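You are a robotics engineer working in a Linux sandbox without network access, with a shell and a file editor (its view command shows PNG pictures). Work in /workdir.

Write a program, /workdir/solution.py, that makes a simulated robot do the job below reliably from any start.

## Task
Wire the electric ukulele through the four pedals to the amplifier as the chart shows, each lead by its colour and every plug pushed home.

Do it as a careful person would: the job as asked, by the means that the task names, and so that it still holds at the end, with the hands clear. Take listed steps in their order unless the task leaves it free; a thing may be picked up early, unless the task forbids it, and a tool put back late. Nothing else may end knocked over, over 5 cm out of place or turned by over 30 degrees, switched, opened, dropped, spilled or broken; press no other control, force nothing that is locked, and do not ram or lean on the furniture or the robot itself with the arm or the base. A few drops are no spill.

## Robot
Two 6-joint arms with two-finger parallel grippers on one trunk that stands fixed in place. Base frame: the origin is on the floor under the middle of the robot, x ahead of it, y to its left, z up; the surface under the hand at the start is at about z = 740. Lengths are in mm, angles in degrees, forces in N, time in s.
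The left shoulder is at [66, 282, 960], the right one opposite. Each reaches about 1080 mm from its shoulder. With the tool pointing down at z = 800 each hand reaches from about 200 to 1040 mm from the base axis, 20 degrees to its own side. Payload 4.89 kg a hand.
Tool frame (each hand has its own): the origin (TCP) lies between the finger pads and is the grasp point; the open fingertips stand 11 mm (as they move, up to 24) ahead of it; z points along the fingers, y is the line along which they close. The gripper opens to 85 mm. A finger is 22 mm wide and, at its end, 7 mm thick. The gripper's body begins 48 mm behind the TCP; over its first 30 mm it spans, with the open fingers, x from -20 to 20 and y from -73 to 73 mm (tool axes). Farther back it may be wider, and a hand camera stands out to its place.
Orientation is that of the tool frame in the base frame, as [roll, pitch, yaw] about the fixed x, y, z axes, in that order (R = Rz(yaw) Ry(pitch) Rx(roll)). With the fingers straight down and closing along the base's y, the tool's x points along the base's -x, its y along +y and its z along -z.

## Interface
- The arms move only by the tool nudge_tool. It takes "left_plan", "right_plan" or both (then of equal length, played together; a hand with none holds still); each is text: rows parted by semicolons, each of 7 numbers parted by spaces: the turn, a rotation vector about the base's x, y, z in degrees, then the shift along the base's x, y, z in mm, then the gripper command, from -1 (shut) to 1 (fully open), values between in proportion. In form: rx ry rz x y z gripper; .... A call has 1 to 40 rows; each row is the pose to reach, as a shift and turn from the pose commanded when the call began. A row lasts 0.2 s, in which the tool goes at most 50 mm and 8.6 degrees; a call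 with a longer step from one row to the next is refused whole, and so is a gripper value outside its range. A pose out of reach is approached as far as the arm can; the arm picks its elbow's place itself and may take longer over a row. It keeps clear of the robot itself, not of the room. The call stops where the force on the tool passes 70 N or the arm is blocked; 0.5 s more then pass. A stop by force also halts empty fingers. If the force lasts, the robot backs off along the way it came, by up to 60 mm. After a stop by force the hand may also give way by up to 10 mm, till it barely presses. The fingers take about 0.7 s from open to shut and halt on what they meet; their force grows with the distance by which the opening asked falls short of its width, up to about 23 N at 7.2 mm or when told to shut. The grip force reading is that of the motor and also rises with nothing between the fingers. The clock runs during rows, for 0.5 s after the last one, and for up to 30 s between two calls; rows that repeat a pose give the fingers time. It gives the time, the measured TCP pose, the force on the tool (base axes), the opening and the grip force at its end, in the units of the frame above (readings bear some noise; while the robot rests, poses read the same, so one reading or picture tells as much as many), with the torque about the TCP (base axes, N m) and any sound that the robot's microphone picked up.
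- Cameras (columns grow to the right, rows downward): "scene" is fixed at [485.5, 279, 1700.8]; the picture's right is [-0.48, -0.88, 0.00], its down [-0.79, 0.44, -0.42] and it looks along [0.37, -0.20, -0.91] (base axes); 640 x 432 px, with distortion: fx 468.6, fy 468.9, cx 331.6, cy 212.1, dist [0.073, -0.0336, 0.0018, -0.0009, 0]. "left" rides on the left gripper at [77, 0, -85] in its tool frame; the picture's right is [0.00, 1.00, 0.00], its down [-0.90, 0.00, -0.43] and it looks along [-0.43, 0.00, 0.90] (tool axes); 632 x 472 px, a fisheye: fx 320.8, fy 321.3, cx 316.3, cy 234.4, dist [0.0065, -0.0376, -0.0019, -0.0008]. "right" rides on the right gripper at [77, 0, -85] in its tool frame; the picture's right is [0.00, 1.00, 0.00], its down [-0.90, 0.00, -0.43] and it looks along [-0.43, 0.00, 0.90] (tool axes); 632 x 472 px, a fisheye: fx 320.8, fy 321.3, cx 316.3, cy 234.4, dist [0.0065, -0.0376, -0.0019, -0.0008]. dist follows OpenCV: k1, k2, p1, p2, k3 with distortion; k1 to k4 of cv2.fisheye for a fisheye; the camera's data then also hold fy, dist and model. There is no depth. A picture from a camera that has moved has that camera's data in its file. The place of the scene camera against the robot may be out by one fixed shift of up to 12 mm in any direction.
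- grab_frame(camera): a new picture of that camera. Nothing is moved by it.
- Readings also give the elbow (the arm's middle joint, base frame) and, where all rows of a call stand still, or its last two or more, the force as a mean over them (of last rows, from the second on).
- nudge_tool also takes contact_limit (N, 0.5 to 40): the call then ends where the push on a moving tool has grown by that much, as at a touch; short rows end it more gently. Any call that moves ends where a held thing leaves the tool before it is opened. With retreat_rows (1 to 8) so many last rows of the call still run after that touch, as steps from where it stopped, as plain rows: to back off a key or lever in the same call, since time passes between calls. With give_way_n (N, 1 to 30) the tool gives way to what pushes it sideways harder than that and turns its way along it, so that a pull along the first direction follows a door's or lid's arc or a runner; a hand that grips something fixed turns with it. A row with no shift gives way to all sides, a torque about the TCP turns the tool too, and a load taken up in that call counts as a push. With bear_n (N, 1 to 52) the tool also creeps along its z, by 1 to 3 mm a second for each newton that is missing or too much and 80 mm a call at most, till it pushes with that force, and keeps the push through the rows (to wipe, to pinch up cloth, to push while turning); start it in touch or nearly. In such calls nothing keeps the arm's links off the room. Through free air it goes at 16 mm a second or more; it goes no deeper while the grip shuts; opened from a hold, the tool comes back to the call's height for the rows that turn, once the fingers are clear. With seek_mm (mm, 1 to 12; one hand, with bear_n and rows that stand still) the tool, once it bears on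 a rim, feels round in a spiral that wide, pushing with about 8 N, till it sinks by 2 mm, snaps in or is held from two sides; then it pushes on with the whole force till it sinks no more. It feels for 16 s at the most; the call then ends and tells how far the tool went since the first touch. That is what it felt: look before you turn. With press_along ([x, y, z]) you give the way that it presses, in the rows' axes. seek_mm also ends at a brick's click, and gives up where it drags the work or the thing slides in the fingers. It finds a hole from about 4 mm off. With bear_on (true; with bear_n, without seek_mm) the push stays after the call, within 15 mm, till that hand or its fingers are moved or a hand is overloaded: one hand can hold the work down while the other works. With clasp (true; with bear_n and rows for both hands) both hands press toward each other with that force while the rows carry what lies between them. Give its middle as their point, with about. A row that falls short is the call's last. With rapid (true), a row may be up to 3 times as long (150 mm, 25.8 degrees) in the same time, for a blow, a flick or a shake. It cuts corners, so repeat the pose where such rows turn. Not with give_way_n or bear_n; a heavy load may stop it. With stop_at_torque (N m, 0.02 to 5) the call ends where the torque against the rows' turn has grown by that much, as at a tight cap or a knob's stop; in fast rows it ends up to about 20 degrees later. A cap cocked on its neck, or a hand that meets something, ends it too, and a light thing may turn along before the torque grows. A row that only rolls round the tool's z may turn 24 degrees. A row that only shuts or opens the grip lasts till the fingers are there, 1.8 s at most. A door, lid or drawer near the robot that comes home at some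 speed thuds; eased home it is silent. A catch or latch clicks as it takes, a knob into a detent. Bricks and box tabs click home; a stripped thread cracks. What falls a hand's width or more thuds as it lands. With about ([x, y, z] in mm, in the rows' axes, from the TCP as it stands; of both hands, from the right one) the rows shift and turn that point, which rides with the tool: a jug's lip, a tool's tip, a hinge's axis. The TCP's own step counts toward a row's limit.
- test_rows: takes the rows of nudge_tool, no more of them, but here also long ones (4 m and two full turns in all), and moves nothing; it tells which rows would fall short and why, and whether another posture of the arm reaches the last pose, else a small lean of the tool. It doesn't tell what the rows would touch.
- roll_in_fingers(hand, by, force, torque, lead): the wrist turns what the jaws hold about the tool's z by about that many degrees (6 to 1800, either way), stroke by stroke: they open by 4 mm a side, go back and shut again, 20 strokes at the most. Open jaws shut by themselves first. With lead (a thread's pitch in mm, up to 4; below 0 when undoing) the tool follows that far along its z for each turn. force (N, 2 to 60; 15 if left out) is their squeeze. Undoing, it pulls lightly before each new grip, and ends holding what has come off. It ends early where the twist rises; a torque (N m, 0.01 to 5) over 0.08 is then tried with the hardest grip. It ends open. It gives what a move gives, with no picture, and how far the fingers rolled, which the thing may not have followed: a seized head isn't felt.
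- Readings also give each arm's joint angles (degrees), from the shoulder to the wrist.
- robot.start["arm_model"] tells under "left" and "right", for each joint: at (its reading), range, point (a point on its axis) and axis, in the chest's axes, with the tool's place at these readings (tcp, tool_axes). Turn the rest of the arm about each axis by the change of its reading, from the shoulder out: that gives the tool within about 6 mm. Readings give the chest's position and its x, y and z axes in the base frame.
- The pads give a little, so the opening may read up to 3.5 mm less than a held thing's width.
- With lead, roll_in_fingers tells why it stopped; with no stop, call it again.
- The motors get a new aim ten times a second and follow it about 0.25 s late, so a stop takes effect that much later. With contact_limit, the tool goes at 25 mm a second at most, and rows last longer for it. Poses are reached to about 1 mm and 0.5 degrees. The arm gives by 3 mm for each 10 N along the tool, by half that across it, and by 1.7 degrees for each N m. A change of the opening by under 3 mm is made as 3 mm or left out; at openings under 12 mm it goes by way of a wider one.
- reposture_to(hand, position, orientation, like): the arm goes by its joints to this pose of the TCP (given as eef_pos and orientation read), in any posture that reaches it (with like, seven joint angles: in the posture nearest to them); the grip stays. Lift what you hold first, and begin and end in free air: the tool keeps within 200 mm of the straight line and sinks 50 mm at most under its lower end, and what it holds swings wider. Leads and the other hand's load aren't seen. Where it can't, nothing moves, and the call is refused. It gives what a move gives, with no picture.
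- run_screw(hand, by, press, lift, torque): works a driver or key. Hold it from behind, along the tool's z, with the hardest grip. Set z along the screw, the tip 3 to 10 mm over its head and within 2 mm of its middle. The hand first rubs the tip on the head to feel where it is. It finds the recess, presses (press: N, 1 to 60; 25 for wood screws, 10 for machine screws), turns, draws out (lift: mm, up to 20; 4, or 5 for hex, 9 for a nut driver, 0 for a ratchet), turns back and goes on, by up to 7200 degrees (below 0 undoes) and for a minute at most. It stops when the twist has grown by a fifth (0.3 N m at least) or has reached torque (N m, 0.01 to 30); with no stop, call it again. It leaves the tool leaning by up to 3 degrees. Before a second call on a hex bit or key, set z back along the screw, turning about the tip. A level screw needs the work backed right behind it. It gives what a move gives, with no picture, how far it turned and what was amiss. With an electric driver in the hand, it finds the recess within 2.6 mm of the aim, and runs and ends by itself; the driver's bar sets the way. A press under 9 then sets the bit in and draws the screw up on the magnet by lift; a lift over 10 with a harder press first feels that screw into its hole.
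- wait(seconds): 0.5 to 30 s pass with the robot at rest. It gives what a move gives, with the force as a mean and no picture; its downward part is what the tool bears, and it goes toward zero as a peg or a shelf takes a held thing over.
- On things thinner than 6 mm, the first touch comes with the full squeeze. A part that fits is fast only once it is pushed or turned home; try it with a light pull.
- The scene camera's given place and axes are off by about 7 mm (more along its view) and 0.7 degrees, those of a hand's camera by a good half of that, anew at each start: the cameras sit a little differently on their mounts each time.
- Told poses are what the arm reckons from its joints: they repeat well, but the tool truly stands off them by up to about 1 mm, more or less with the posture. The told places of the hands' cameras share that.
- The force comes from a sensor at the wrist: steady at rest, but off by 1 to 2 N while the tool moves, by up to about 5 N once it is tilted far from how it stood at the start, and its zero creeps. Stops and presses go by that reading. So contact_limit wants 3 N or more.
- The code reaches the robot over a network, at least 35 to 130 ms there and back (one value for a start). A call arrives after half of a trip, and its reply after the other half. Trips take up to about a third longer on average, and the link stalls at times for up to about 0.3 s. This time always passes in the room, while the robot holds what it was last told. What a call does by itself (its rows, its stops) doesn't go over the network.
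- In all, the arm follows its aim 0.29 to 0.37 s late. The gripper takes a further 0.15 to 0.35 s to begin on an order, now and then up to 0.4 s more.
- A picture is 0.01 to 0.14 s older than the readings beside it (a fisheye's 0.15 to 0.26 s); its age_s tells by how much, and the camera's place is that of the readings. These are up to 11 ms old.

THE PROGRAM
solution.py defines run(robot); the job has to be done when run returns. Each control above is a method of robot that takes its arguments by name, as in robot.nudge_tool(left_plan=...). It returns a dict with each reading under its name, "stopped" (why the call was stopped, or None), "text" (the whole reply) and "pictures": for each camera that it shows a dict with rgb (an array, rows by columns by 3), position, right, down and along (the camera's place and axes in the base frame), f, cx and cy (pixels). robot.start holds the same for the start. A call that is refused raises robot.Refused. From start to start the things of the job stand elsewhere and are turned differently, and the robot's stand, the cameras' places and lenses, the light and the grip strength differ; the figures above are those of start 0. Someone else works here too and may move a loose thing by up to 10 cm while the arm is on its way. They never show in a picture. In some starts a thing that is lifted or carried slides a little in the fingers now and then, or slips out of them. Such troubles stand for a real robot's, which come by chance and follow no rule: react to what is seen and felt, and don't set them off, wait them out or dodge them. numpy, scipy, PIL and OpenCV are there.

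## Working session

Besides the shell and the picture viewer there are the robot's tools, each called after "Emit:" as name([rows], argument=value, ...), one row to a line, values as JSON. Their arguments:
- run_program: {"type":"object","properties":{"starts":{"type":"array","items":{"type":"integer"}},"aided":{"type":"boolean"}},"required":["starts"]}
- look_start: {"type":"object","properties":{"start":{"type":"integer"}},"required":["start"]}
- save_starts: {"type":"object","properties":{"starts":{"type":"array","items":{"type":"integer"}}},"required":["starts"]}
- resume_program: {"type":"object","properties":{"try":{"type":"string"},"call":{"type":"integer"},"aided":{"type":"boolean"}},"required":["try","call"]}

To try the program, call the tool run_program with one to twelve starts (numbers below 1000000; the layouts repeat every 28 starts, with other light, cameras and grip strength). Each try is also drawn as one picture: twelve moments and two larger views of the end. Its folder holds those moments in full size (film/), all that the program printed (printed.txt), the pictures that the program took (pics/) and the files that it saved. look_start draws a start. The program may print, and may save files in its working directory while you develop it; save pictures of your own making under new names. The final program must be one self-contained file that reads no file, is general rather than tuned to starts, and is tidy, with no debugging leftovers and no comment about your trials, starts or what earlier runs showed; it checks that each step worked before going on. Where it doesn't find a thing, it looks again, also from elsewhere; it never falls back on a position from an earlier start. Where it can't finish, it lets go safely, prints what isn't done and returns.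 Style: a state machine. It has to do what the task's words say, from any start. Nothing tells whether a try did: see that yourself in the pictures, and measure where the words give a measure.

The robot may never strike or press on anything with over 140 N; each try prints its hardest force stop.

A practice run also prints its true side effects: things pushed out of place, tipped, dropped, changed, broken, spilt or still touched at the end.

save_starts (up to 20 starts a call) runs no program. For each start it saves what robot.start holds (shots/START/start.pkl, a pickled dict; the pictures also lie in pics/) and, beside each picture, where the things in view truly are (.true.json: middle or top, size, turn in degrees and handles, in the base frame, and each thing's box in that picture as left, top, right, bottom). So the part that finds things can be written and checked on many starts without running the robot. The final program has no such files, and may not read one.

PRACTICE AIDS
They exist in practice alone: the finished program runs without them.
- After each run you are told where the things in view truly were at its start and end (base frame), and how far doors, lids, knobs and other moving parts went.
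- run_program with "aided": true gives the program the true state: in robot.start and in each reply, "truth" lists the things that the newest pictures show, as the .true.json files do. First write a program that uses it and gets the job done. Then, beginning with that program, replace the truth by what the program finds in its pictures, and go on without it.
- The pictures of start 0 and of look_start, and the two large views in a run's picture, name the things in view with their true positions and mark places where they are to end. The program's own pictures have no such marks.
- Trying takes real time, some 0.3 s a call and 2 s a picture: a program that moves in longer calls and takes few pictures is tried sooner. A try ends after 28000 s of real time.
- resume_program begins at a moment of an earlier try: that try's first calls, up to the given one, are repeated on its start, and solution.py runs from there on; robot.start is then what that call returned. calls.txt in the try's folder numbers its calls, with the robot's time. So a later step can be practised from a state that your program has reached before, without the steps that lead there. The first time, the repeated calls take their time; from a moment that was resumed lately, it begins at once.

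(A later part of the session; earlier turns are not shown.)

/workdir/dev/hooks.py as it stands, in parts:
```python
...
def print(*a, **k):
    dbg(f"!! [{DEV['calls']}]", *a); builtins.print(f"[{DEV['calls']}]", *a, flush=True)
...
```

Emit:
run_program(starts=[153,170,175,183,189,193])

```text
start 153: the program ran to its end; ended at 961 s after 377 calls; force stops 0; side effects: none; picture: runs/028_start153/film.png
truly, at the start (base frame, mm): red lead middle [932.0, -51.0, 744.0]; red plug middle [816.0, -23.0, 747.0], turned -92.0 degrees; red plug middle [817.0, -72.0, 747.0], turned -90.0 degrees; yellow lead middle [962.0, 319.0, 743.0]; yellow plug middle [845.0, 303.0, 747.0], turned -70.0 degrees; yellow plug middle [863.0, 256.0, 747.0], turned -70.0 degrees; green lead middle [940.0, -112.0, 744.0]; green plug middle [824.0, -120.0, 747.0], turned -77.0 degrees; green plug middle [835.0, -169.0, 747.0], turned -73.0 degrees; blue lead middle [939.0, 195.0, 743.0]; blue plug middle [822.0, 186.0, 747.0], turned -73.0 degrees; blue plug middle [836.0, 138.0, 747.0], turned -73.0 degrees; white lead middle [934.0, 30.0, 743.0]; white plug middle [827.0, 79.0, 747.0], turned -103.0 degrees; white plug middle [816.0, 30.0, 747.0], turned -103.0 degrees; electric ukulele middle [904.0, 439.0, 763.0], turned 178.0 degrees
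truly, at the end (base frame, mm): red lead middle [670.0, 336.0, 891.0]; red plug middle [686.0, 396.0, 782.0], turned -57.0 degrees; red plug middle [713.0, 283.0, 796.0], turned 163.0 degrees; yellow lead middle [739.0, 133.0, 879.0]; yellow plug middle [713.0, 23.0, 796.0], turned -131.0 degrees; yellow plug middle [713.0, 227.0, 796.0], turned 67.0 degrees; green lead middle [688.0, 67.0, 889.0]; green plug middle [713.0, 153.0, 796.0], turned -7.0 degrees; green plug middle [713.0, -33.0, 796.0], turned 104.0 degrees; blue lead middle [671.0, -4.0, 843.0]; blue plug middle [713.0, 97.0, 796.0], turned 23.0 degrees; blue plug middle [713.0, -107.0, 796.0], turned -168.0 degrees; white lead middle [684.0, -211.0, 916.0]; white plug middle [713.0, -163.0, 796.0], turned 23.0 degrees; white plug middle [725.0, -283.0, 844.0], turned -125.0 degrees; practice amplifier middle [688.0, -313.0, 795.0], turned -97.0 degrees
All leads are wired.

start 170: the program ran to its end; ended at 977 s after 375 calls; force stops 0; side effects: none; picture: runs/028_start170/film.png
truly, at the start (base frame, mm): red lead middle [960.0, -104.0, 743.0]; red plug middle [851.0, -60.0, 747.0], turned -100.0 degrees; red plug middle [842.0, -109.0, 747.0], turned -100.0 degrees; yellow lead middle [915.0, 164.0, 743.0]; yellow plug middle [830.0, 244.0, 747.0], turned -121.0 degrees; yellow plug middle [804.0, 201.0, 747.0], turned -121.0 degrees; green lead middle [926.0, -227.0, 743.0]; green plug middle [824.0, -168.0, 747.0], turned -108.0 degrees; green plug middle [809.0, -215.0, 747.0], turned -108.0 degrees; blue lead middle [971.0, 63.0, 744.0]; blue plug middle [866.0, 123.0, 747.0], turned -113.0 degrees; blue plug middle [860.0, 82.0, 747.0], turned -110.0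 degrees; white lead middle [927.0, 14.0, 745.0]; white plug middle [812.0, 35.0, 747.0], turned -90.0 degrees; white plug middle [812.0, -15.0, 747.0], turned -89.0 degrees; practice amplifier middle [685.0, -359.0, 795.0], turned -104.0 degrees
truly, at the end (base frame, mm): red lead middle [736.0, 285.0, 900.0]; red plug middle [772.0, 330.0, 782.0], turned -61.0 degrees; red plug middle [713.0, 233.0, 796.0], turned 161.0 degrees; yellow lead middle [674.0, 71.0, 847.0]; yellow plug middle [713.0, 177.0, 796.0], turned 66.0 degrees; yellow plug middle [713.0, -27.0, 796.0], turned -137.0 degrees; green lead middle [685.0, 17.0, 886.0]; green plug middle [713.0, 103.0, 796.0], turned -9.0 degrees; green plug middle [713.0, -83.0, 796.0], turned 114.0 degrees; blue lead middle [671.0, -55.0, 838.0]; blue plug middle [713.0, -157.0, 796.0], turned 14.0 degrees; blue plug middle [713.0, 47.0, 796.0], turned -151.0 degrees; white lead middle [669.0, -273.0, 897.0]; white plug middle [713.0, -213.0, 796.0], turned 65.0 degrees; white plug middle [725.0, -334.0, 844.0], turned -116.0 degrees; practice amplifier middle [685.0, -359.0, 795.0], turned -104.0 degrees
All leads are wired.

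start 175: the program ran to its end; ended at 925 s after 372 calls; force stops 0; side effects: none; picture: runs/028_start175/film.png
truly, at the start (base frame, mm): red lead middle [957.0, -108.0, 743.0]; red plug middle [842.0, -79.0, 747.0], turned -92.0 degrees; red plug middle [841.0, -129.0, 747.0], turned -92.0 degrees; yellow lead middle [959.0, 285.0, 743.0]; yellow plug middle [847.0, 251.0, 747.0], turned -60.0 degrees; yellow plug middle [871.0, 207.0, 747.0], turned -60.0 degrees; green lead middle [954.0, -242.0, 743.0]; green plug middle [847.0, -194.0, 747.0], turned -102.0 degrees; green plug middle [836.0, -243.0, 747.0], turned -102.0 degrees; blue lead middle [950.0, 137.0, 743.0]; blue plug middle [833.0, 127.0, 747.0], turned -72.0 degrees; blue plug middle [848.0, 79.0, 747.0], turned -72.0 degrees; white lead middle [945.0, -2.0, 743.0]; white plug middle [830.0, 24.0, 747.0], turned -91.0 degrees; white plug middle [830.0, -26.0, 747.0], turned -91.0 degrees; practice amplifier middle [740.0, -359.0, 795.0], turned -70.0 degrees
truly, at the end (base frame, mm): red lead middle [705.0, 294.0, 899.0]; red plug middle [725.0, 344.0, 782.0], turned -55.0 degrees; red plug middle [713.0, 233.0, 796.0], turned 160.0 degrees; yellow lead middle [676.0, 70.0, 852.0]; yellow plug middle [713.0, 177.0, 796.0], turned 64.0 degrees; yellow plug middle [713.0, -27.0, 796.0], turned -139.0 degrees; green lead middle [756.0, 4.0, 868.0]; green plug middle [713.0, -83.0, 796.0], turned 113.0 degrees; green plug middle [713.0, 103.0, 796.0], turned -22.0 degrees; blue lead middle [672.0, -54.0, 839.0]; blue plug middle [713.0, 47.0, 796.0], turned 24.0 degrees; blue plug middle [713.0, -157.0, 796.0], turned -169.0 degrees; white lead middle [788.0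, -259.0, 872.0]; white plug middle [759.0, -316.0, 844.0], turned 150.0 degrees; white plug middle [713.0, -213.0, 796.0], turned -58.0 degrees; practice amplifier middle [740.0, -359.0, 795.0], turned -70.0 degrees
All leads are wired.

start 183: the program ran to its end; ended at 1148 s after 447 calls; force stops 0; side effects: none; picture: runs/028_start183/film.png
truly, at the start (base frame, mm): red lead middle [965.0, -98.0, 743.0]; red plug middle [877.0, -19.0, 747.0], turned -120.0 degrees; red plug middle [853.0, -64.0, 747.0], turned -118.0 degrees; yellow lead middle [984.0, 307.0, 743.0]; yellow plug middle [871.0, 274.0, 747.0], turned -62.0 degrees; yellow plug middle [895.0, 230.0, 747.0], turned -62.0 degrees; green lead middle [963.0, -150.0, 745.0]; green plug middle [849.0, -118.0, 747.0], turned -98.0 degrees; green plug middle [847.0, -171.0, 747.0], turned -91.0 degrees; blue lead middle [987.0, 116.0, 748.0]; blue plug middle [876.0, 175.0, 747.0], turned -111.0 degrees; blue plug middle [878.0, 115.0, 747.0], turned -107.0 degrees; white lead middle [950.0, 99.0, 746.0]; white plug middle [841.0, 101.0, 748.0], turned 82.0 degrees; white plug middle [837.0, 69.0, 747.0], turned 107.0 degrees; practice amplifier middle [681.0, -295.0, 795.0], turned -92.0 degrees
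truly, at the end (base frame, mm): red lead middle [680.0, 344.0, 894.0]; red plug middle [694.0, 402.0, 782.0], turned -49.0 degrees; red plug middle [713.0, 283.0, 796.0], turned 152.0 degrees; yellow lead middle [679.0, 125.0, 839.0]; yellow plug middle [713.0, 227.0, 796.0], turned 50.0 degrees; yellow plug middle [713.0, 23.0, 796.0], turned -177.0 degrees; green lead middle [670.0, 63.0, 826.0]; green plug middle [713.0, 153.0, 796.0], turned -56.0 degrees; green plug middle [713.0, -33.0, 796.0], turned 160.0 degrees; blue lead middle [747.0, -20.0, 844.0]; blue plug middle [713.0, -107.0, 796.0], turned 119.0 degrees; blue plug middle [713.0, 97.0, 796.0], turned 33.0 degrees; white lead middle [769.0, -205.0, 884.0]; white plug middle [713.0, -163.0, 796.0], turned 159.0 degrees; white plug middle [715.0, -262.0, 844.0], turned -135.0 degrees; practice amplifier middle [681.0, -295.0, 795.0], turned -92.0 degrees
take: the hanging blue plug is not seen
take: the hanging blue plug is not seen
take: the hanging blue plug is not seen
All leads are wired.

start 189: the program ran to its end; ended at 952 s after 370 calls; force stops 0; side effects: none; picture: runs/028_start189/film.png
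truly, at the start (base frame, mm): red lead middle [961.0, -69.0, 743.0]; red plug middle [843.0, -66.0, 747.0], turned -79.0 degrees; red plug middle [852.0, -115.0, 747.0], turned -79.0 degrees; yellow lead middle [969.0, 238.0, 743.0]; yellow plug middle [851.0, 247.0, 747.0], turned -82.0 degrees; yellow plug middle [859.0, 197.0, 747.0], turned -82.0 degrees; green lead middle [922.0, -222.0, 743.0]; green plug middle [813.0, -176.0, 747.0], turned -101.0 degrees; green plug middle [804.0, -225.0, 747.0], turned -101.0 degrees; blue lead middle [971.0, 82.0, 744.0]; blue plug middle [866.0, 138.0, 747.0], turned -106.0 degrees; blue plug middle [853.0, 88.0, 747.0], turned -104.0 degrees; white lead middle [926.0, 47.0, 743.0]; white plug middle [807.0, 31.0, 747.0], turned -70.0 degrees; white plug middle [828.0, -15.0, 747.0], turned -75.0 degrees; practice amplifier middle [722.0, -350.0, 795.0], turned -100.0 degrees
truly, at the end (base frame, mm): red lead middle [665.0, 285.0, 893.0]; red plug middle [672.0, 341.0, 782.0], turned -52.0 degrees; red plug middle [713.0, 233.0, 796.0], turned 155.0 degrees; yellow lead middle [741.0, 83.0, 877.0]; yellow plug middle [713.0, -27.0, 796.0], turned -128.0 degrees; yellow plug middle [713.0, 177.0, 796.0], turned 64.0 degrees; green lead middle [686.0, 16.0, 887.0]; green plug middle [713.0, 103.0, 796.0], turned -9.0 degrees; green plug middle [713.0, -83.0, 796.0], turned 115.0 degrees; blue lead middle [675.0, -53.0, 841.0]; blue plug middle [713.0, 47.0, 796.0], turned 26.0 degrees; blue plug middle [713.0, -157.0, 796.0], turned -168.0 degrees; white lead middle [709.0, -256.0, 922.0]; white plug middle [713.0, -213.0, 796.0], turned 18.0 degrees; white plug middle [760.0, -322.0, 844.0], turned -122.0 degrees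; practice amplifier middle [722.0, -350.0, 795.0], turned -100.0 degrees
All leads are wired.

start 193: the program ran to its end; ended at 974 s after 378 calls; force stops 0; side effects: none; picture: runs/028_start193/film.png
truly, at the start (base frame, mm): red lead middle [916.0, -3.0, 744.0]; red plug middle [802.0, 29.0, 747.0], turned -94.0 degrees; red plug middle [800.0, -20.0, 747.0], turned -92.0 degrees; yellow lead middle [983.0, 347.0, 743.0]; yellow plug middle [867.0, 331.0, 747.0], turned -70.0 degrees; yellow plug middle [884.0, 284.0, 747.0], turned -70.0 degrees; green lead middle [965.0, -51.0, 744.0]; green plug middle [854.0, -89.0, 747.0], turned -60.0 degrees; green plug middle [880.0, -133.0, 747.0], turned -58.0 degrees; blue lead middle [929.0, 208.0, 743.0]; blue plug middle [812.0, 223.0, 747.0], turned -85.0 degrees; blue plug middle [817.0, 173.0, 747.0], turned -85.0 degrees; white lead middle [937.0, 103.0, 743.0]; white plug middle [820.0, 123.0, 747.0], turned -87.0 degrees; white plug middle [823.0, 73.0, 747.0], turned -87.0 degrees; practice amplifier middle [709.0, -275.0, 795.0], turned -73.0 degrees
truly, at the end (base frame, mm): red lead middle [711.0, 394.0, 896.0]; red plug middle [745.0, 448.0, 782.0], turned -11.0 degrees; red plug middle [713.0, 333.0, 796.0], turned -106.0 degrees; yellow lead middle [677.0, 172.0, 852.0]; yellow plug middle [713.0, 277.0, 796.0], turned 66.0 degrees; yellow plug middle [713.0, 73.0, 796.0], turned -139.0 degrees; green lead middle [758.0, 105.0, 876.0]; green plug middle [713.0, 203.0, 796.0], turned -170.0 degrees; green plug middle [713.0, 17.0, 796.0], turned -82.0 degrees; blue lead middle [671.0, 46.0, 840.0]; blue plug middle [713.0, 147.0, 796.0], turned 22.0 degrees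; blue plug middle [713.0, -57.0, 796.0], turned -166.0 degrees; white lead middle [688.0, -161.0, 917.0]; white plug middle [713.0, -113.0, 796.0], turned 27.0 degrees; white plug middle [731.0, -233.0, 844.0], turned -130.0 degrees; practice amplifier middle [709.0, -275.0, 795.0], turned -73.0 degrees
All leads are wired.
```

View /workdir/runs/028_start183/film.png

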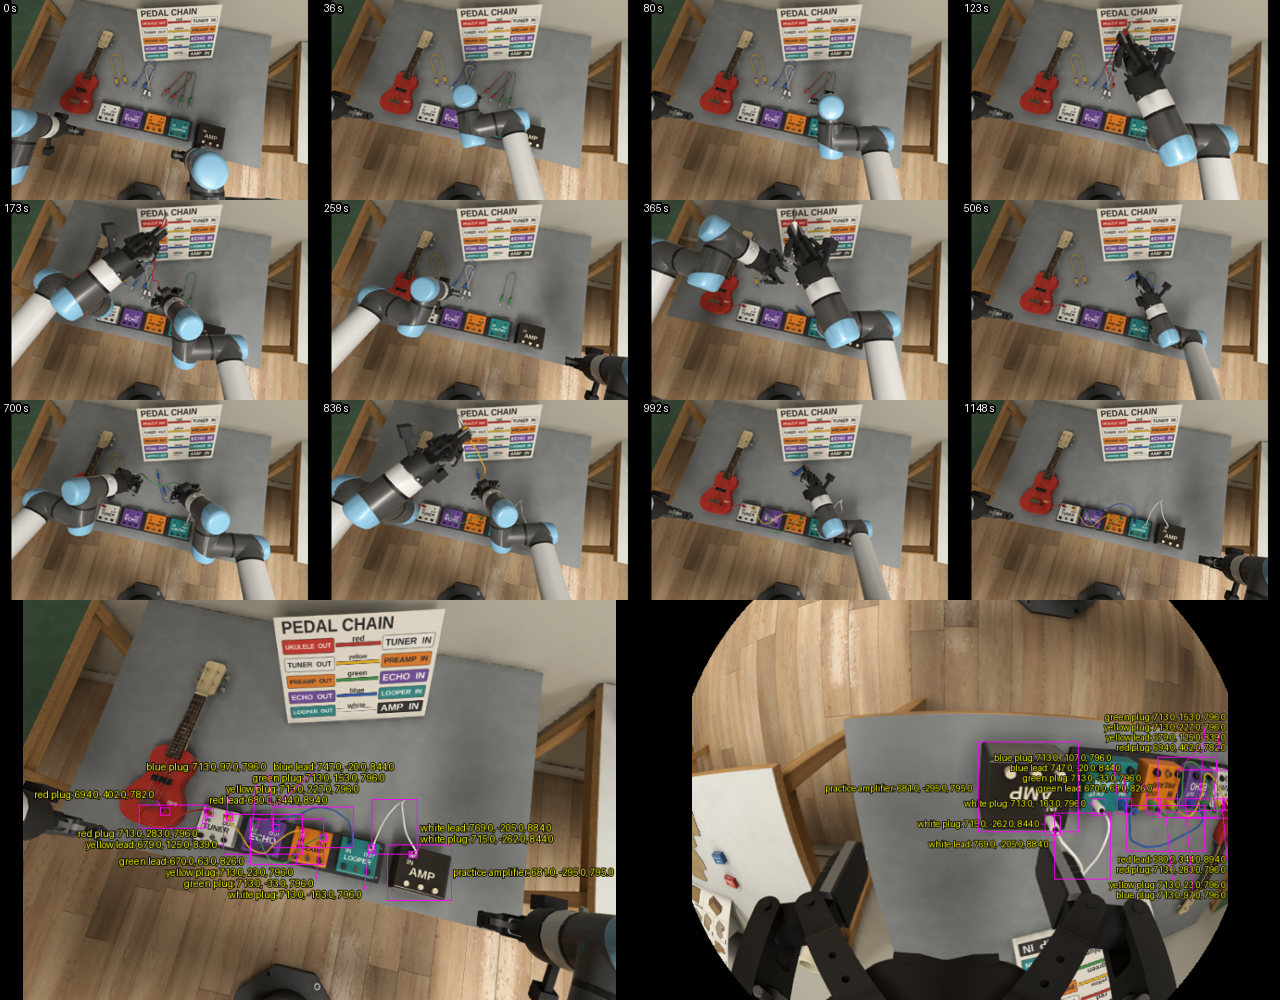

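```bash
cd /workdir; ls runs/028_start183 runs/028_start183/film | head -40
```

```text
runs/028_start183:
calls.txt
film
film.png
pics
printed.txt
solution.py

runs/028_start183/film:
00_0s.png
01_36s.png
02_80s.png
03_123s.png
04_173s.png
05_259s.png
06_365s.png
07_506s.png
08_700s.png
09_836s.png
10_992s.png
11_1148s.png
```

Emit:
run_program(starts=[224,253,284,313,344,373,402])

```text
start 224: the program ran to its end; ended at 963 s after 382 calls; force stops 0; side effects: none; picture: runs/029_start224/film.png
truly, at the start (base frame, mm): red lead middle [943.0, -7.0, 744.0]; red plug middle [836.0, 40.0, 747.0], turned -103.0 degrees; red plug middle [825.0, -8.0, 747.0], turned -99.0 degrees; yellow lead middle [1018.0, 212.0, 744.0]; yellow plug middle [908.0, 214.0, 747.0], turned -91.0 degrees; yellow plug middle [907.0, 164.0, 747.0], turned -91.0 degrees; green lead middle [937.0, -42.0, 744.0]; green plug middle [821.0, -58.0, 747.0], turned -69.0 degrees; green plug middle [837.0, -105.0, 747.0], turned -71.0 degrees; blue lead middle [920.0, 232.0, 743.0]; blue plug middle [800.0, 229.0, 747.0], turned -60.0 degrees; blue plug middle [825.0, 186.0, 747.0], turned -60.0 degrees; white lead middle [922.0, 97.0, 743.0]; white plug middle [811.0, 136.0, 747.0], turned -97.0 degrees; white plug middle [805.0, 86.0, 747.0], turned -97.0 degrees; practice amplifier middle [729.0, -255.0, 795.0], turned -81.0 degrees
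truly, at the end (base frame, mm): red lead middle [691.0, 387.0, 896.0]; red plug middle [714.0, 443.0, 782.0], turned 18.0 degrees; red plug middle [713.0, 333.0, 796.0], turned -120.0 degrees; yellow lead middle [680.0, 171.0, 854.0]; yellow plug middle [713.0, 277.0, 796.0], turned 72.0 degrees; yellow plug middle [713.0, 73.0, 796.0], turned -131.0 degrees; green lead middle [757.0, 105.0, 873.0]; green plug middle [713.0, 203.0, 796.0], turned 162.0 degrees; green plug middle [713.0, 17.0, 796.0], turned -75.0 degrees; blue lead middle [675.0, 44.0, 857.0]; blue plug middle [713.0, 147.0, 796.0], turned -45.0 degrees; blue plug middle [713.0, -57.0, 796.0], turned -123.0 degrees; white lead middle [698.0, -158.0, 917.0]; white plug middle [713.0, -113.0, 796.0], turned 36.0 degrees; white plug middle [757.0, -216.0, 844.0], turned -129.0 degrees; practice amplifier middle [729.0, -255.0, 795.0], turned -81.0 degrees
All leads are wired.

start 253: the program ran to its end; ended at 913 s after 374 calls; force stops 0; side effects: none; picture: runs/029_start253/film.png
truly, at the start (base frame, mm): red lead middle [972.0, 21.0, 743.0]; red plug middle [854.0, 29.0, 747.0], turned -82.0 degrees; red plug middle [862.0, -20.0, 747.0], turned -82.0 degrees; yellow lead middle [982.0, 336.0, 743.0]; yellow plug middle [865.0, 327.0, 747.0], turned -73.0 degrees; yellow plug middle [879.0, 279.0, 747.0], turned -73.0 degrees; green lead middle [919.0, -108.0, 743.0]; green plug middle [806.0, -75.0, 747.0], turned -94.0 degrees; green plug middle [803.0, -125.0, 747.0], turned -94.0 degrees; blue lead middle [933.0, 235.0, 743.0]; blue plug middle [816.0, 229.0, 747.0], turned -75.0 degrees; blue plug middle [829.0, 181.0, 747.0], turned -75.0 degrees;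 white lead middle [930.0, 125.0, 743.0]; white plug middle [812.0, 135.0, 747.0], turned -83.0 degrees; white plug middle [819.0, 86.0, 747.0], turned -83.0 degrees; practice amplifier middle [735.0, -241.0, 795.0], turned -65.0 degrees
truly, at the end (base frame, mm): red lead middle [690.0, 381.0, 898.0]; red plug middle [705.0, 437.0, 782.0], turned 30.0 degrees; red plug middle [713.0, 333.0, 796.0], turned -128.0 degrees; yellow lead middle [676.0, 171.0, 852.0]; yellow plug middle [713.0, 277.0, 796.0], turned 61.0 degrees; yellow plug middle [713.0, 73.0, 796.0], turned -136.0 degrees; green lead middle [754.0, 103.0, 871.0]; green plug middle [713.0, 17.0, 796.0], turned 130.0 degrees; green plug middle [713.0, 203.0, 796.0], turned -26.0 degrees; blue lead middle [671.0, 46.0, 844.0]; blue plug middle [713.0, 147.0, 796.0], turned 21.0 degrees; blue plug middle [713.0, -57.0, 796.0], turned -166.0 degrees; white lead middle [705.0, -137.0, 924.0]; white plug middle [713.0, -113.0, 796.0], turned 25.0 degrees; white plug middle [750.0, -196.0, 844.0], turned -128.0 degrees; practice amplifier middle [735.0, -241.0, 795.0], turned -65.0 degrees
All leads are wired.

start 284: the program ran to its end; ended at 991 s after 377 calls; force stops 0; side effects: none; picture: runs/029_start284/film.png
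truly, at the start (base frame, mm): red lead middle [911.0, -109.0, 743.0]; red plug middle [798.0, -74.0, 747.0], turned -95.0 degrees; red plug middle [794.0, -124.0, 747.0], turned -95.0 degrees; yellow lead middle [947.0, 290.0, 743.0]; yellow plug middle [832.0, 266.0, 747.0], turned -66.0 degrees; yellow plug middle [852.0, 220.0, 747.0], turned -66.0 degrees; green lead middle [918.0, -211.0, 743.0]; green plug middle [806.0, -174.0, 747.0], turned -96.0 degrees; green plug middle [801.0, -224.0, 747.0], turned -96.0 degrees; blue lead middle [929.0, 151.0, 743.0]; blue plug middle [811.0, 162.0, 747.0], turned -83.0 degrees; blue plug middle [818.0, 113.0, 747.0], turned -83.0 degrees; white lead middle [945.0, 74.0, 743.0]; white plug middle [828.0, 59.0, 747.0], turned -70.0 degrees; white plug middle [845.0, 12.0, 747.0], turned -70.0 degrees; electric ukulele middle [903.0, 435.0, 763.0], turned -171.0 degrees
truly, at the end (base frame, mm): red lead middle [685.0, 292.0, 896.0]; red plug middle [699.0, 348.0, 782.0], turned -56.0 degrees; red plug middle [713.0, 233.0, 796.0], turned 161.0 degrees; yellow lead middle [742.0, 81.0, 879.0]; yellow plug middle [713.0, -27.0, 796.0], turned -155.0 degrees; yellow plug middle [713.0, 177.0, 796.0], turned 56.0 degrees; green lead middle [752.0, 0.0, 866.0]; green plug middle [713.0, -83.0, 796.0], turned 151.0 degrees; green plug middle [713.0, 103.0, 796.0], turned -58.0 degrees; blue lead middle [679.0, -54.0, 844.0]; blue plug middle [713.0, 47.0, 796.0], turned 67.0 degrees; blue plug middle [713.0, -157.0, 796.0], turned -153.0 degrees; white lead middle [716.0, -258.0, 923.0]; white plug middle [713.0, -213.0, 796.0], turned 18.0 degrees; white plug middle [772.0, -321.0, 844.0], turned -123.0 degrees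; practice amplifier middle [735.0, -350.0, 795.0], turned -98.0 degrees
All leads are wired.

start 313: the program ran to its end; ended at 983 s after 402 calls; force stops 0; side effects: none; picture: runs/029_start313/film.png
truly, at the start (base frame, mm): red lead middle [928.0, -65.0, 744.0]; red plug middle [809.0, -65.0, 747.0], turned -78.0 degrees; red plug middle [822.0, -113.0, 747.0], turned -76.0 degrees; yellow lead middle [999.0, 240.0, 743.0]; yellow plug middle [881.0, 236.0, 747.0], turned -76.0 degrees; yellow plug middle [893.0, 187.0, 747.0], turned -76.0 degrees; green lead middle [923.0, -175.0, 743.0]; green plug middle [806.0, -165.0, 747.0], turned -83.0 degrees; green plug middle [812.0, -215.0, 747.0], turned -83.0 degrees; blue lead middle [944.0, 86.0, 743.0]; blue plug middle [838.0, 138.0, 747.0], turned -103.0 degrees; blue plug middle [827.0, 89.0, 747.0], turned -103.0 degrees; white lead middle [945.0, -19.0, 744.0]; white plug middle [839.0, 36.0, 747.0], turned -105.0 degrees; white plug middle [828.0, -14.0, 747.0], turned -105.0 degrees; electric ukulele middle [905.0, 383.0, 763.0], turned 179.0 degrees
truly, at the end (base frame, mm): red lead middle [678.0, 286.0, 896.0]; red plug middle [688.0, 336.0, 782.0], turned -41.0 degrees; red plug middle [713.0, 233.0, 796.0], turned 142.0 degrees; yellow lead middle [675.0, 71.0, 853.0]; yellow plug middle [713.0, 177.0, 796.0], turned 60.0 degrees; yellow plug middle [713.0, -27.0, 796.0], turned -134.0 degrees; green lead middle [686.0, 16.0, 888.0]; green plug middle [713.0, 103.0, 796.0], turned -10.0 degrees; green plug middle [713.0, -83.0, 796.0], turned 111.0 degrees; blue lead middle [676.0, -53.0, 839.0]; blue plug middle [713.0, 47.0, 796.0], turned 28.0 degrees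; blue plug middle [713.0, -157.0, 796.0], turned -168.0 degrees; white lead middle [719.0, -252.0, 925.0]; white plug middle [713.0, -213.0, 796.0], turned 14.0 degrees; white plug middle [770.0, -318.0, 844.0], turned -106.0 degrees; practice amplifier middle [743.0, -357.0, 795.0], turned -80.0 degrees
All leads are wired.

start 344: the program ran to its end; ended at 944 s after 381 calls; force stops 0; side effects: none; picture: runs/029_start344/film.png
truly, at the start (base frame, mm): red lead middle [956.0, -198.0, 743.0]; red plug middle [848.0, -151.0, 747.0], turned -101.0 degrees; red plug middle [838.0, -200.0, 747.0], turned -101.0 degrees; yellow lead middle [959.0, 162.0, 743.0]; yellow plug middle [844.0, 141.0, 747.0], turned -68.0 degrees; yellow plug middle [863.0, 95.0, 747.0], turned -68.0 degrees; green lead middle [915.0, -285.0, 743.0]; green plug middle [798.0, -278.0, 747.0], turned -81.0 degrees; green plug middle [805.0, -327.0, 747.0], turned -81.0 degrees; blue lead middle [937.0, 10.0, 743.0]; blue plug middle [824.0, 41.0, 747.0], turned -93.0 degrees; blue plug middle [821.0, -9.0, 747.0], turned -93.0 degrees; white lead middle [958.0, -72.0, 743.0]; white plug middle [841.0, -55.0, 747.0], turned -86.0 degrees; white plug middle [844.0, -105.0, 747.0], turned -86.0 degrees; electric ukulele middle [903.0, 275.0, 763.0], turned 178.0 degrees
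truly, at the end (base frame, mm): red lead middle [678.0, 181.0, 897.0]; red plug middle [687.0, 229.0, 782.0], turned -55.0 degrees; red plug middle [713.0, 133.0, 796.0], turned 160.0 degrees; yellow lead middle [740.0, -16.0, 876.0]; yellow plug middle [713.0, -127.0, 796.0], turned -123.0 degrees; yellow plug middle [713.0, 77.0, 796.0], turned 53.0 degrees; green lead middle [688.0, -84.0, 889.0]; green plug middle [713.0, 3.0, 796.0], turned -13.0 degrees; green plug middle [713.0, -183.0, 796.0], turned 115.0 degrees; blue lead middle [673.0, -154.0, 841.0]; blue plug middle [713.0, -53.0, 796.0], turned 25.0 degrees; blue plug middle [713.0, -257.0, 796.0], turned -168.0 degrees; white lead middle [691.0, -345.0, 921.0]; white plug middle [713.0, -313.0, 796.0], turned -56.0 degrees; white plug middle [706.0, -427.0, 844.0], turned 159.0 degrees; practice amplifier middle [672.0, -460.0, 795.0], turned -92.0 degrees
All leads are wired.

start 373: the program ran to its end; ended at 949 s after 374 calls; force stops 0; side effects: none; picture: runs/029_start373/film.png
truly, at the start (base frame, mm): red lead middle [962.0, -131.0, 744.0]; red plug middle [859.0, -73.0, 747.0], turned -107.0 degrees; red plug middle [844.0, -120.0, 747.0], turned -105.0 degrees; yellow lead middle [970.0, 194.0, 743.0]; yellow plug middle [864.0, 243.0, 747.0], turned -102.0 degrees; yellow plug middle [853.0, 194.0, 747.0], turned -102.0 degrees; green lead middle [946.0, -165.0, 744.0]; green plug middle [827.0, -180.0, 747.0], turned -71.0 degrees; green plug middle [847.0, -227.0, 747.0], turned -72.0 degrees; blue lead middle [972.0, 103.0, 743.0]; blue plug middle [862.0, 144.0, 747.0], turned -101.0 degrees; blue plug middle [854.0, 94.0, 747.0], turned -98.0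 degrees; white lead middle [944.0, 29.0, 743.0]; white plug middle [825.0, 39.0, 747.0], turned -83.0 degrees; white plug middle [834.0, -10.0, 747.0], turned -82.0 degrees; practice amplifier middle [732.0, -354.0, 795.0], turned -75.0 degrees
truly, at the end (base frame, mm): red lead middle [710.0, 286.0, 898.0]; red plug middle [742.0, 333.0, 782.0], turned -59.0 degrees; red plug middle [713.0, 233.0, 796.0], turned 165.0 degrees; yellow lead middle [741.0, 84.0, 877.0]; yellow plug middle [713.0, -27.0, 796.0], turned -126.0 degrees; yellow plug middle [713.0, 177.0, 796.0], turned 64.0 degrees; green lead middle [690.0, 17.0, 890.0]; green plug middle [713.0, 103.0, 796.0], turned -12.0 degrees; green plug middle [713.0, -83.0, 796.0], turned 110.0 degrees; blue lead middle [675.0, -53.0, 842.0]; blue plug middle [713.0, 47.0, 796.0], turned 21.0 degrees; blue plug middle [713.0, -157.0, 796.0], turned -154.0 degrees; white lead middle [709.0, -248.0, 924.0]; white plug middle [713.0, -213.0, 796.0], turned 15.0 degrees; white plug middle [755.0, -313.0, 844.0], turned -114.0 degrees; practice amplifier middle [732.0, -354.0, 795.0], turned -75.0 degrees
All leads are wired.

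start 402: the program ran to its end; ended at 938 s after 379 calls; force stops 0; side effects: none; picture: runs/029_start402/film.png
truly, at the start (base frame, mm): red lead middle [972.0, -52.0, 743.0]; red plug middle [855.0, -66.0, 747.0], turned -74.0 degrees; red plug middle [872.0, -114.0, 747.0], turned -69.0 degrees; yellow lead middle [1009.0, 247.0, 743.0]; yellow plug middle [893.0, 234.0, 747.0], turned -71.0 degrees; yellow plug middle [909.0, 186.0, 747.0], turned -71.0 degrees; green lead middle [1006.0, -163.0, 743.0]; green plug middle [889.0, -172.0, 747.0], turned -74.0 degrees; green plug middle [903.0, -220.0, 747.0], turned -74.0 degrees; blue lead middle [1009.0, 126.0, 743.0]; blue plug middle [892.0, 126.0, 747.0], turned -77.0 degrees; blue plug middle [903.0, 77.0, 747.0], turned -77.0 degrees; white lead middle [965.0, 22.0, 743.0]; white plug middle [848.0, 39.0, 747.0], turned -89.0 degrees; white plug middle [852.0, -11.0, 747.0], turned -83.0 degrees; practice amplifier middle [773.0, -356.0, 795.0], turned -75.0 degrees
truly, at the end (base frame, mm): red lead middle [757.0, 294.0, 899.0]; red plug middle [778.0, 344.0, 782.0], turned -52.0 degrees; red plug middle [763.0, 233.0, 796.0], turned 151.0 degrees; yellow lead middle [725.0, 71.0, 852.0]; yellow plug middle [763.0, 177.0, 796.0], turned 59.0 degrees; yellow plug middle [763.0, -27.0, 796.0], turned -135.0 degrees; green lead middle [739.0, 16.0, 890.0]; green plug middle [763.0, 103.0, 796.0], turned -11.0 degrees; green plug middle [763.0, -83.0, 796.0], turned 112.0 degrees; blue lead middle [726.0, -53.0, 841.0]; blue plug middle [763.0, 47.0, 796.0], turned 28.0 degrees; blue plug middle [763.0, -157.0, 796.0], turned -168.0 degrees; white lead middle [753.0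, -250.0, 923.0]; white plug middle [763.0, -213.0, 796.0], turned 28.0 degrees; white plug middle [796.0, -315.0, 844.0], turned -128.0 degrees; practice amplifier middle [773.0, -356.0, 795.0], turned -75.0 degrees
All leads are wired.
```

```bash
cd /workdir && python3 -c "
import random
random.seed(7)
for l in (11,14,17,19,20,26):
    n=random.randrange(1000,35000)*28+l
    print(n,n%28)
"; sed -n 1,420p solution.py
```

```text
622227 11
304822 14
752517 17
116611 19
160936 20
200730 26
"""Wire an electric ukulele through four pedals to an amplifier as a chart shows.

The plugs lie flat and go into sockets that face up.  So one hand lifts a lead by one plug, and the
other takes the plug that then hangs pin down.  The hands change roles, so that both plugs are held
upright, and each hand pushes its plug in until it snaps home.

Lengths are in mm, angles in degrees and forces in N; places are in the base frame unless noted.
"""
import copy
import itertools
from contextlib import suppress
from dataclasses import dataclass, field

import cv2
import numpy as np
from scipy.ndimage import maximum_filter
from scipy.optimize import least_squares
from scipy.spatial.transform import Rotation

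X, Y, Z = np.eye(3)
HANDS = ("left", "right")
SIDE = {"left": 1, "right": -1}
OTHER = {"left": "right", "right": "left"}
DOWN = np.diag([-1.0, 1.0, -1.0])

TABLE_Z = 740.0
FULL_OPENING = 85.0
FINGERTIP, FINGER_HALF_WIDTH = 23.5, 11.0


class Setback(Exception):
    """A step did not work out; the state machine decides what to try next."""


# ---------------------------------------------------------------------------------------- geometry

def unit(v):
    v = np.asarray(v, float)
    return v / (np.linalg.norm(v, axis=-1, keepdims=True) + 1e-12)


def norm(v):
    return np.linalg.norm(v, axis=-1)


def dot(a, b):
    return np.sum(a * b, axis=-1)


def sin(angle):
    return np.sin(np.radians(angle))


def cos(angle):
    return np.cos(np.radians(angle))


def angle_of(y, x):
    return np.degrees(np.arctan2(y, x))


def heading(angle):
    return np.array([cos(angle), sin(angle), 0.0])


def turn(axis, angle):
    return Rotation.from_rotvec(unit(axis) * angle, degrees=True).as_matrix()


def turn_between(a, b):
    """Size of the turn from frame a to frame b."""
    return np.degrees(np.arccos(np.clip((np.sum(a * b, axis=(-1, -2)) - 1) / 2, -1, 1)))


def normal_part(v, axis):
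    return unit(v - axis * dot(v, axis)[..., None])


def frame_along(axis, side):
    """The frame with x along an axis and y toward a side."""
    side = normal_part(side, axis)
    return np.stack([axis, side, np.cross(axis, side)], -1)


@dataclass
class Pose:
    """A place and a frame; either may be a whole stack of them."""
    p: np.ndarray
    R: np.ndarray

    def __getitem__(self, i):
        return Pose(self.p[i], self.R[i])

    def shifted(self, by):
        return Pose(self.p + by, self.R)

    def backed(self, distance):
        return self.shifted(-distance * self.R[..., 2])

    def out(self, local):
        return self.p + self.R @ local

    def into(self, point):
        return (point - self.p) @ self.R

    @staticmethod
    def stack(poses):
        return Pose(np.array([a.p for a in poses]), np.array([a.R for a in poses]))

    @staticmethod
    def joined(stacks):
        return Pose(np.concatenate([a.p for a in stacks]), np.concatenate([a.R for a in stacks]))


def straight(starts, goals, step=8.0):
    """Equally many poses along the straight way from each start to its goal, without the start."""
    sizes = [max(norm(b.p - a.p) / step, turn_between(a.R, b.R) / 2.5) for a, b in zip(starts, goals)]
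    count = int(max(sizes)) + 1
    s = np.arange(1, count + 1)[:, None] / count
    spins = [Rotation.from_matrix(b.R @ a.R.T).as_rotvec() for a, b in zip(starts, goals)]
    return [Pose(a.p + s * (b.p - a.p), Rotation.from_rotvec(s * spin).as_matrix() @ a.R)
            for a, b, spin in zip(starts, goals, spins)]


def leaning(azimuth, lean):
    """The frame of a tool that points down and leans its wrist and camera toward an azimuth."""
    return turn(Z, azimuth - 180) @ turn(Y, -lean) @ DOWN


@dataclass
class Box:
    pose: Pose
    half: np.ndarray

    @staticmethod
    def standing(middle, yaw, size, foot):
        return Box(Pose(np.array([middle[0], middle[1], foot + size[2] / 2]), turn(Z, yaw)), np.array(size) / 2)

    def distance(self, points):
        d = np.abs(self.pose.into(points)) - self.half
        return norm(np.maximum(d, 0)) + np.minimum(d.max(axis=-1), 0)


# -------------------------------------------------------------------------------------------- arms

def gripper_balls(opening):
    """Balls (x, y, z, radius) that cover the gripper, in the tool frame; the finger pads come first."""
    half = opening / 2
    tip = FINGERTIP - 12.5 * (opening / FULL_OPENING) ** 3
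    pads = [(x, s * (half + 3.5), tip - z, 3.6) for s in (-1, 1) for x in (-7.5, 0, 7.5) for z in (3.6, 11, 19, 27)]
    rest = [(0, 0, -68, 24), (0, 0, -105, 42), (0, 0, -140, 42), (0, 0, -185, 45),
            (83, 0, -98, 22), (55, 0, -110, 12), (-42, 0, -88, 22)]
    for s in (-1, 1):
        rest += [(0, s * (half + 7), tip - 36, 12), (0, s * (half + 10), tip - 52, 17),
                 (0, s * (0.5 * half + 34), -48, 19), (0, s * (48 + 0.2 * half), -66, 19), (0, s * 25, -72, 24)]
    return np.array(pads + rest, float)


PAD_BALLS = 24


class Arm:
    """Closed-form kinematics of one arm with its elbow up; the left arm mirrors the right one."""

    def __init__(self, start, hand):
        model = start["arm_model"][hand]
        self.used = [i for i, axis in enumerate(model["axis"]) if np.any(axis)]
        point, axis = (np.array(model[k], float)[self.used] for k in ("point", "axis"))
        self.limits = np.array(model["range"], float)[self.used]
        self.base = np.array(start["chest position"]) + point[0]
        self.mirror = np.array([1.0, -SIDE[hand], 1.0])
        self.upper = norm(np.cross(point[2] - point[1], axis[1]))
        self.fore = norm(np.cross(point[3] - point[2], axis[1]))
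        self.offset = abs((point[5] - point[0]) @ axis[1])
        self.wrist = abs((point[5] - point[4]) @ axis[4])
        self.length = abs((model["tcp"] - point[4]) @ axis[5])

    @staticmethod
    def _plane(q0):
        zero = np.zeros_like(q0)
        return np.stack([cos(q0), sin(q0), zero], -1), np.stack([-sin(q0), cos(q0), zero], -1)

    def joints(self, pose):
        """Joint angles for a pose, and the angle left to the nearest limit or singular posture."""
        x, z = pose.R[..., 0] * self.mirror, pose.R[..., 2] * self.mirror
        centre = (pose.p - self.base) * self.mirror - self.length * z
        radius = np.maximum(norm(centre[..., :2]), self.offset)
        q0 = angle_of(centre[..., 1], centre[..., 0]) - np.degrees(np.arcsin(self.offset / radius))
        ahead, across = self._plane(q0)
        link = unit(np.cross(across, z))
        end = centre + self.wrist * link
        u, v = dot(end, ahead), end[..., 2]
        bend = (u * u + v * v - self.upper ** 2 - self.fore ** 2) / (2 * self.upper * self.fore)
        q2 = np.degrees(np.arccos(np.clip(bend, -1, 1)))
        q1 = angle_of(u, v) - angle_of(self.fore * sin(q2), self.upper + self.fore * cos(q2))
        q3 = (q1 + q2 + angle_of(-link[..., 2], -dot(link, ahead)) + 77) % 360 - 77
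        q4 = np.degrees(np.arccos(np.clip(dot(z, across), -1, 1)))
        q5 = angle_of(dot(np.cross(link, x), z), dot(link, x))
        q = np.stack([q0, q1, q2, q3, q4, q5], -1)
        spare = np.minimum(q - self.limits[:, 0], self.limits[:, 1] - q).min(axis=-1)
        return q, np.minimum.reduce([spare - 2, q2 - 14, q4 - 18, 162 - q4])

    def _chain(self, q):
        q0, q1, q2, q3, q4, q5 = (q[..., i] for i in range(6))
        ahead, across = self._plane(q0)

        def lean(angle):
            return ahead * sin(angle)[..., None] + Z * cos(angle)[..., None]

        elbow = self.upper * lean(q1)
        end = elbow + self.fore * lean(q1 + q2)
        link = -lean(90 - (q3 - q1 - q2))
        z = across * cos(q4)[..., None] + np.cross(link, across) * sin(q4)[..., None]
        x = link * cos(q5)[..., None] + np.cross(z, link) * sin(q5)[..., None]
        return elbow, end, across, link, x, z

    def pose(self, q):
        _, end, across, link, x, z = self._chain(q)
        p = end + self.offset * across - self.wrist * link + self.length * z
        x, z = x * self.mirror, z * self.mirror
        return Pose(self.base + p * self.mirror, np.stack([x, np.cross(z, x), z], -1))

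    def swing(self, a, b):
        """Poses from a to b, without a, with every joint turning evenly."""
        start, end = self.joints(a)[0], self.joints(b)[0]
        count = int(np.abs(end - start).dot([14, 14, 9, 5, 4, 3]) / 9) + 1
        return self.pose(start + np.arange(1, count + 1)[:, None] / count * (end - start))

    def balls(self, pose, opening):
        """Centres and radii of balls that cover gripper, wrist and forearm."""
        elbow, end, across, link, _, z = self._chain(self.joints(pose)[0])
        corner = end + self.offset * across
        centre = corner - self.wrist * link
        links = [centre - 15 * z, (centre + corner) / 2, corner + 15 * link, (corner + end) / 2, end - 10 * across]
        links += [end + s * (elbow - end) for s in (0.2, 0.4, 0.6, 0.8, 1.0)]
        gripper = gripper_balls(opening)
        held = pose.p[..., None, :] + gripper[:, :3] @ np.swapaxes(pose.R, -1, -2)
        centres = np.concatenate([held, self.base + np.stack(links, -2) * self.mirror], -2)
        return centres, np.r_[gripper[:, 3], np.full(len(links), 52.0)]


# ----------------------------------------------------------------------------------------- cameras

class View:
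    """One picture of a hand camera, with that camera's mounting error taken out."""

    def __init__(self, picture, hand, tool, opening, mount, gain):
        self.hand, self.tool, self.opening = hand, tool, opening
        left, _, right = np.linalg.svd(np.array([picture["right"], picture["down"], picture["along"]], float).T)
        self.told = Pose(np.array(picture["position"], float), left @ right)
        self.focal = np.array([picture["f"], picture.get("fy", picture["f"])])
        self.centre = np.array([picture["cx"], picture["cy"]])
        self.dist = np.array(picture["dist"], float)
        self.raw = np.asarray(picture["rgb"])
        self.remount(mount)
        self.rebalance(gain)

    def remount(self, mount):
        twist = Rotation.from_rotvec(mount[3:], degrees=True).as_matrix()
        self.eye = Pose(self.told.out(mount[:3]), self.told.R @ twist)

    def rebalance(self, gain):
        self.rgb = (self.raw * gain).astype(np.float32)

    def table_gain(self, middle):
        """The gain of each colour that makes the table round a point read 100."""
        table = self.sample(self.raw, patch(np.r_[middle[:2], TABLE_Z], 110, 5))
        return 100 / np.maximum(np.median(table, axis=(0, 1)), 10)

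    def in_tool_frame(self):
        view = copy.copy(self)
        view.eye = Pose(self.tool.into(self.eye.p), self.tool.R.T @ self.eye.R)
        return view

    def project(self, points):
        local = self.eye.into(points)
        radius = norm(local[..., :2]) + 1e-9
        angle = np.minimum(np.arctan2(radius, local[..., 2]), 1.4)
        bent = angle * (1 + sum(k * angle ** (2 * i + 2) for i, k in enumerate(self.dist)))
        return self.centre + self.focal * local[..., :2] * (bent / radius)[..., None]

    def sample(self, image, points):
        """Values of an image of this view's size at a two-dimensional array of points."""
        pixels = self.project(points).astype(np.float32)
        return cv2.remap(image, pixels[..., 0], pixels[..., 1], cv2.INTER_LINEAR)


# ------------------------------------------------------------------------------------------ motion

STIFFNESS = 3.0  # N for each mm that a tool is held back


class Rig:
    """The two arms: their readings, their commanded poses and the calls that move them."""

    def __init__(self, robot):
        self.robot = robot
        self.reading = robot.start
        self.arms = {hand: Arm(robot.start, hand) for hand in HANDS}
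        self.aim = {hand: self.measured(hand) for hand in HANDS}
        self.asked = {hand: min(self.opening(hand), FULL_OPENING) for hand in HANDS}
        self.mount = {hand: np.zeros(6) for hand in HANDS}
        self.gain = {hand: np.ones(3) for hand in HANDS}
        self.snaps = 0  # how many have been heard

    def measured(self, hand):
        frame = Rotation.from_euler("xyz", self.reading[hand + "_orientation"], degrees=True).as_matrix()
        return Pose(np.array(self.reading[hand + "_eef_pos"], float), frame)

    def opening(self, hand):
        return self.reading[hand + "_opening"]

    def force(self, hand):
        return np.array(self.reading[hand + "_contact_force"], float)

    def look(self, hand):
        picture = self.robot.grab_frame(camera=hand)["pictures"][hand]
        return View(picture, hand, self.measured(hand), self.opening(hand), self.mount[hand], self.gain[hand])

    def call(self, rows, **options):
        """Plays each hand's poses as the rows of one call; tells why it was stopped, or None."""
        for hand, poses in rows.items():
            start = self.aim[hand]
            turns = Rotation.from_matrix(poses.R @ start.R.T).as_rotvec(degrees=True)
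            grips = np.full((len(turns), 1), 2 * self.asked[hand] / FULL_OPENING - 1)
            table = np.hstack([turns, poses.p - start.p, grips])
            options[hand + "_plan"] = "; ".join(" ".join(f"{v:.3f}" for v in row) for row in table)
        self.reading = self.robot.nudge_tool(**options)
        self.snaps += "snap" in str(self.reading.get("heard"))
        stopped = self.reading["stopped"]
        for hand, poses in rows.items():
            self.aim[hand] = self.measured(hand) if stopped else poses[-1]
        return stopped

    def stay(self, hand, count, **options):
        return self.call({hand: Pose.stack([self.aim[hand]] * count)}, **options)

    def wait(self, seconds):
        self.reading = self.robot.wait(seconds=seconds)

    def grip(self, hand, opening):
        if abs(opening - self.asked[hand]) > 1:
            self.asked[hand] = opening
            self.stay(hand, 4)

    def follow(self, paths, pace=40.0, guard=None):
        """Follows finely sampled paths in step, at pace mm a row; with guard it ends at a push of that many N."""
        ways = {hand: Pose.joined([Pose.stack([self.aim[hand]]), path]) for hand, path in paths.items()}
        steps = np.max([np.maximum(norm(np.diff(way.p, axis=0)) / pace, turn_between(way.R[1:], way.R[:-1]) / 7.5)
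                        for way in ways.values()], axis=0)
        rows, load = [], 0.0
        for i, step in enumerate(steps):
            if load + step > 1 and i:
                rows.append(i)
                load = 0.0
            load += step
        rows += [len(steps)] * 3
        options = {"contact_limit": guard} if guard else {}
        while rows:
            turned = np.any([turn_between(way.R[rows], self.aim[hand].R) > 150 for hand, way in ways.items()], axis=0)
            count = min(40, np.argmax(turned) if turned.any() else len(rows))
            stopped = self.call({hand: way[rows[:count]] for hand, way in ways.items()}, **options)
            if stopped:
                return stopped
            rows = rows[count:]
        self.aim.update({hand: self.measured(hand) for hand in paths})
        return None

    def line(self, hand, goal, pace=30.0, guard=None):
        return self.follow({hand: straight([self.aim[hand]], [goal], min(pace, 8.0))[0]}, pace, guard)

    def reach(self, hand, goal, pace, guard=None):
        """Goes straight to a pose, and then makes up for what is missing."""
        stopped = self.line(hand, goal, pace, guard)
        if not stopped and norm(self.aim[hand].p - goal.p) > 0.8:
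            return self.line(hand, goal, pace, guard)
        return stopped

    def ease(self, hand):
        """Takes the push off a hand that bears down."""
        push = self.force(hand)[2]
        if push > 6:
            self.line(hand, self.aim[hand].shifted(push / STIFFNESS * Z), pace=3)


# ------------------------------------------------------------------------------- colours, patterns

HUES = {"red": (1, 10), "orange": (30, 12), "yellow": (48, 9), "green": (128, 24),
        "teal": (180, 14), "blue": (218, 14), "purple": (267, 18)}


def ramp(value, low, high):
    return np.clip((value - low) / (high - low), 0, 1)


def tint(rgb, colour):
    """How much balanced colours (the table reads 100) look like the named one, from 0 to 1."""
    hue, saturation, value = np.moveaxis(cv2.cvtColor(rgb, cv2.COLOR_RGB2HSV), -1, 0)
    if colour == "white":
        return ramp(rgb.min(axis=-1), 90, 165) * ramp(saturation, 0.4, 0.25)
    if colour == "black":
        return ramp(value, 75, 45)
    middle, width = HUES[colour]
    off = np.abs((hue - middle + 180) % 360 - 180)
    return ramp(saturation, 0.22, 0.5) * ramp(off, width + 7, width) * ramp(value, 18, 32)


def grid(*axes):
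    return np.stack(np.meshgrid(*axes, indexing="ij"), -1).astype(float)


def patch(middle, reach, step):
    """A level square of points round a middle."""
    span = np.arange(-reach, reach + step / 2, step)
    return np.asarray(middle, float) + grid(span, span, [0])[:, :, 0]


def peaks(score, radius, floor):
    """Indices of the local maxima above a floor, the best first."""
    found = np.argwhere((score >= maximum_filter(score, 2 * radius + 1)) & (score > floor))
```

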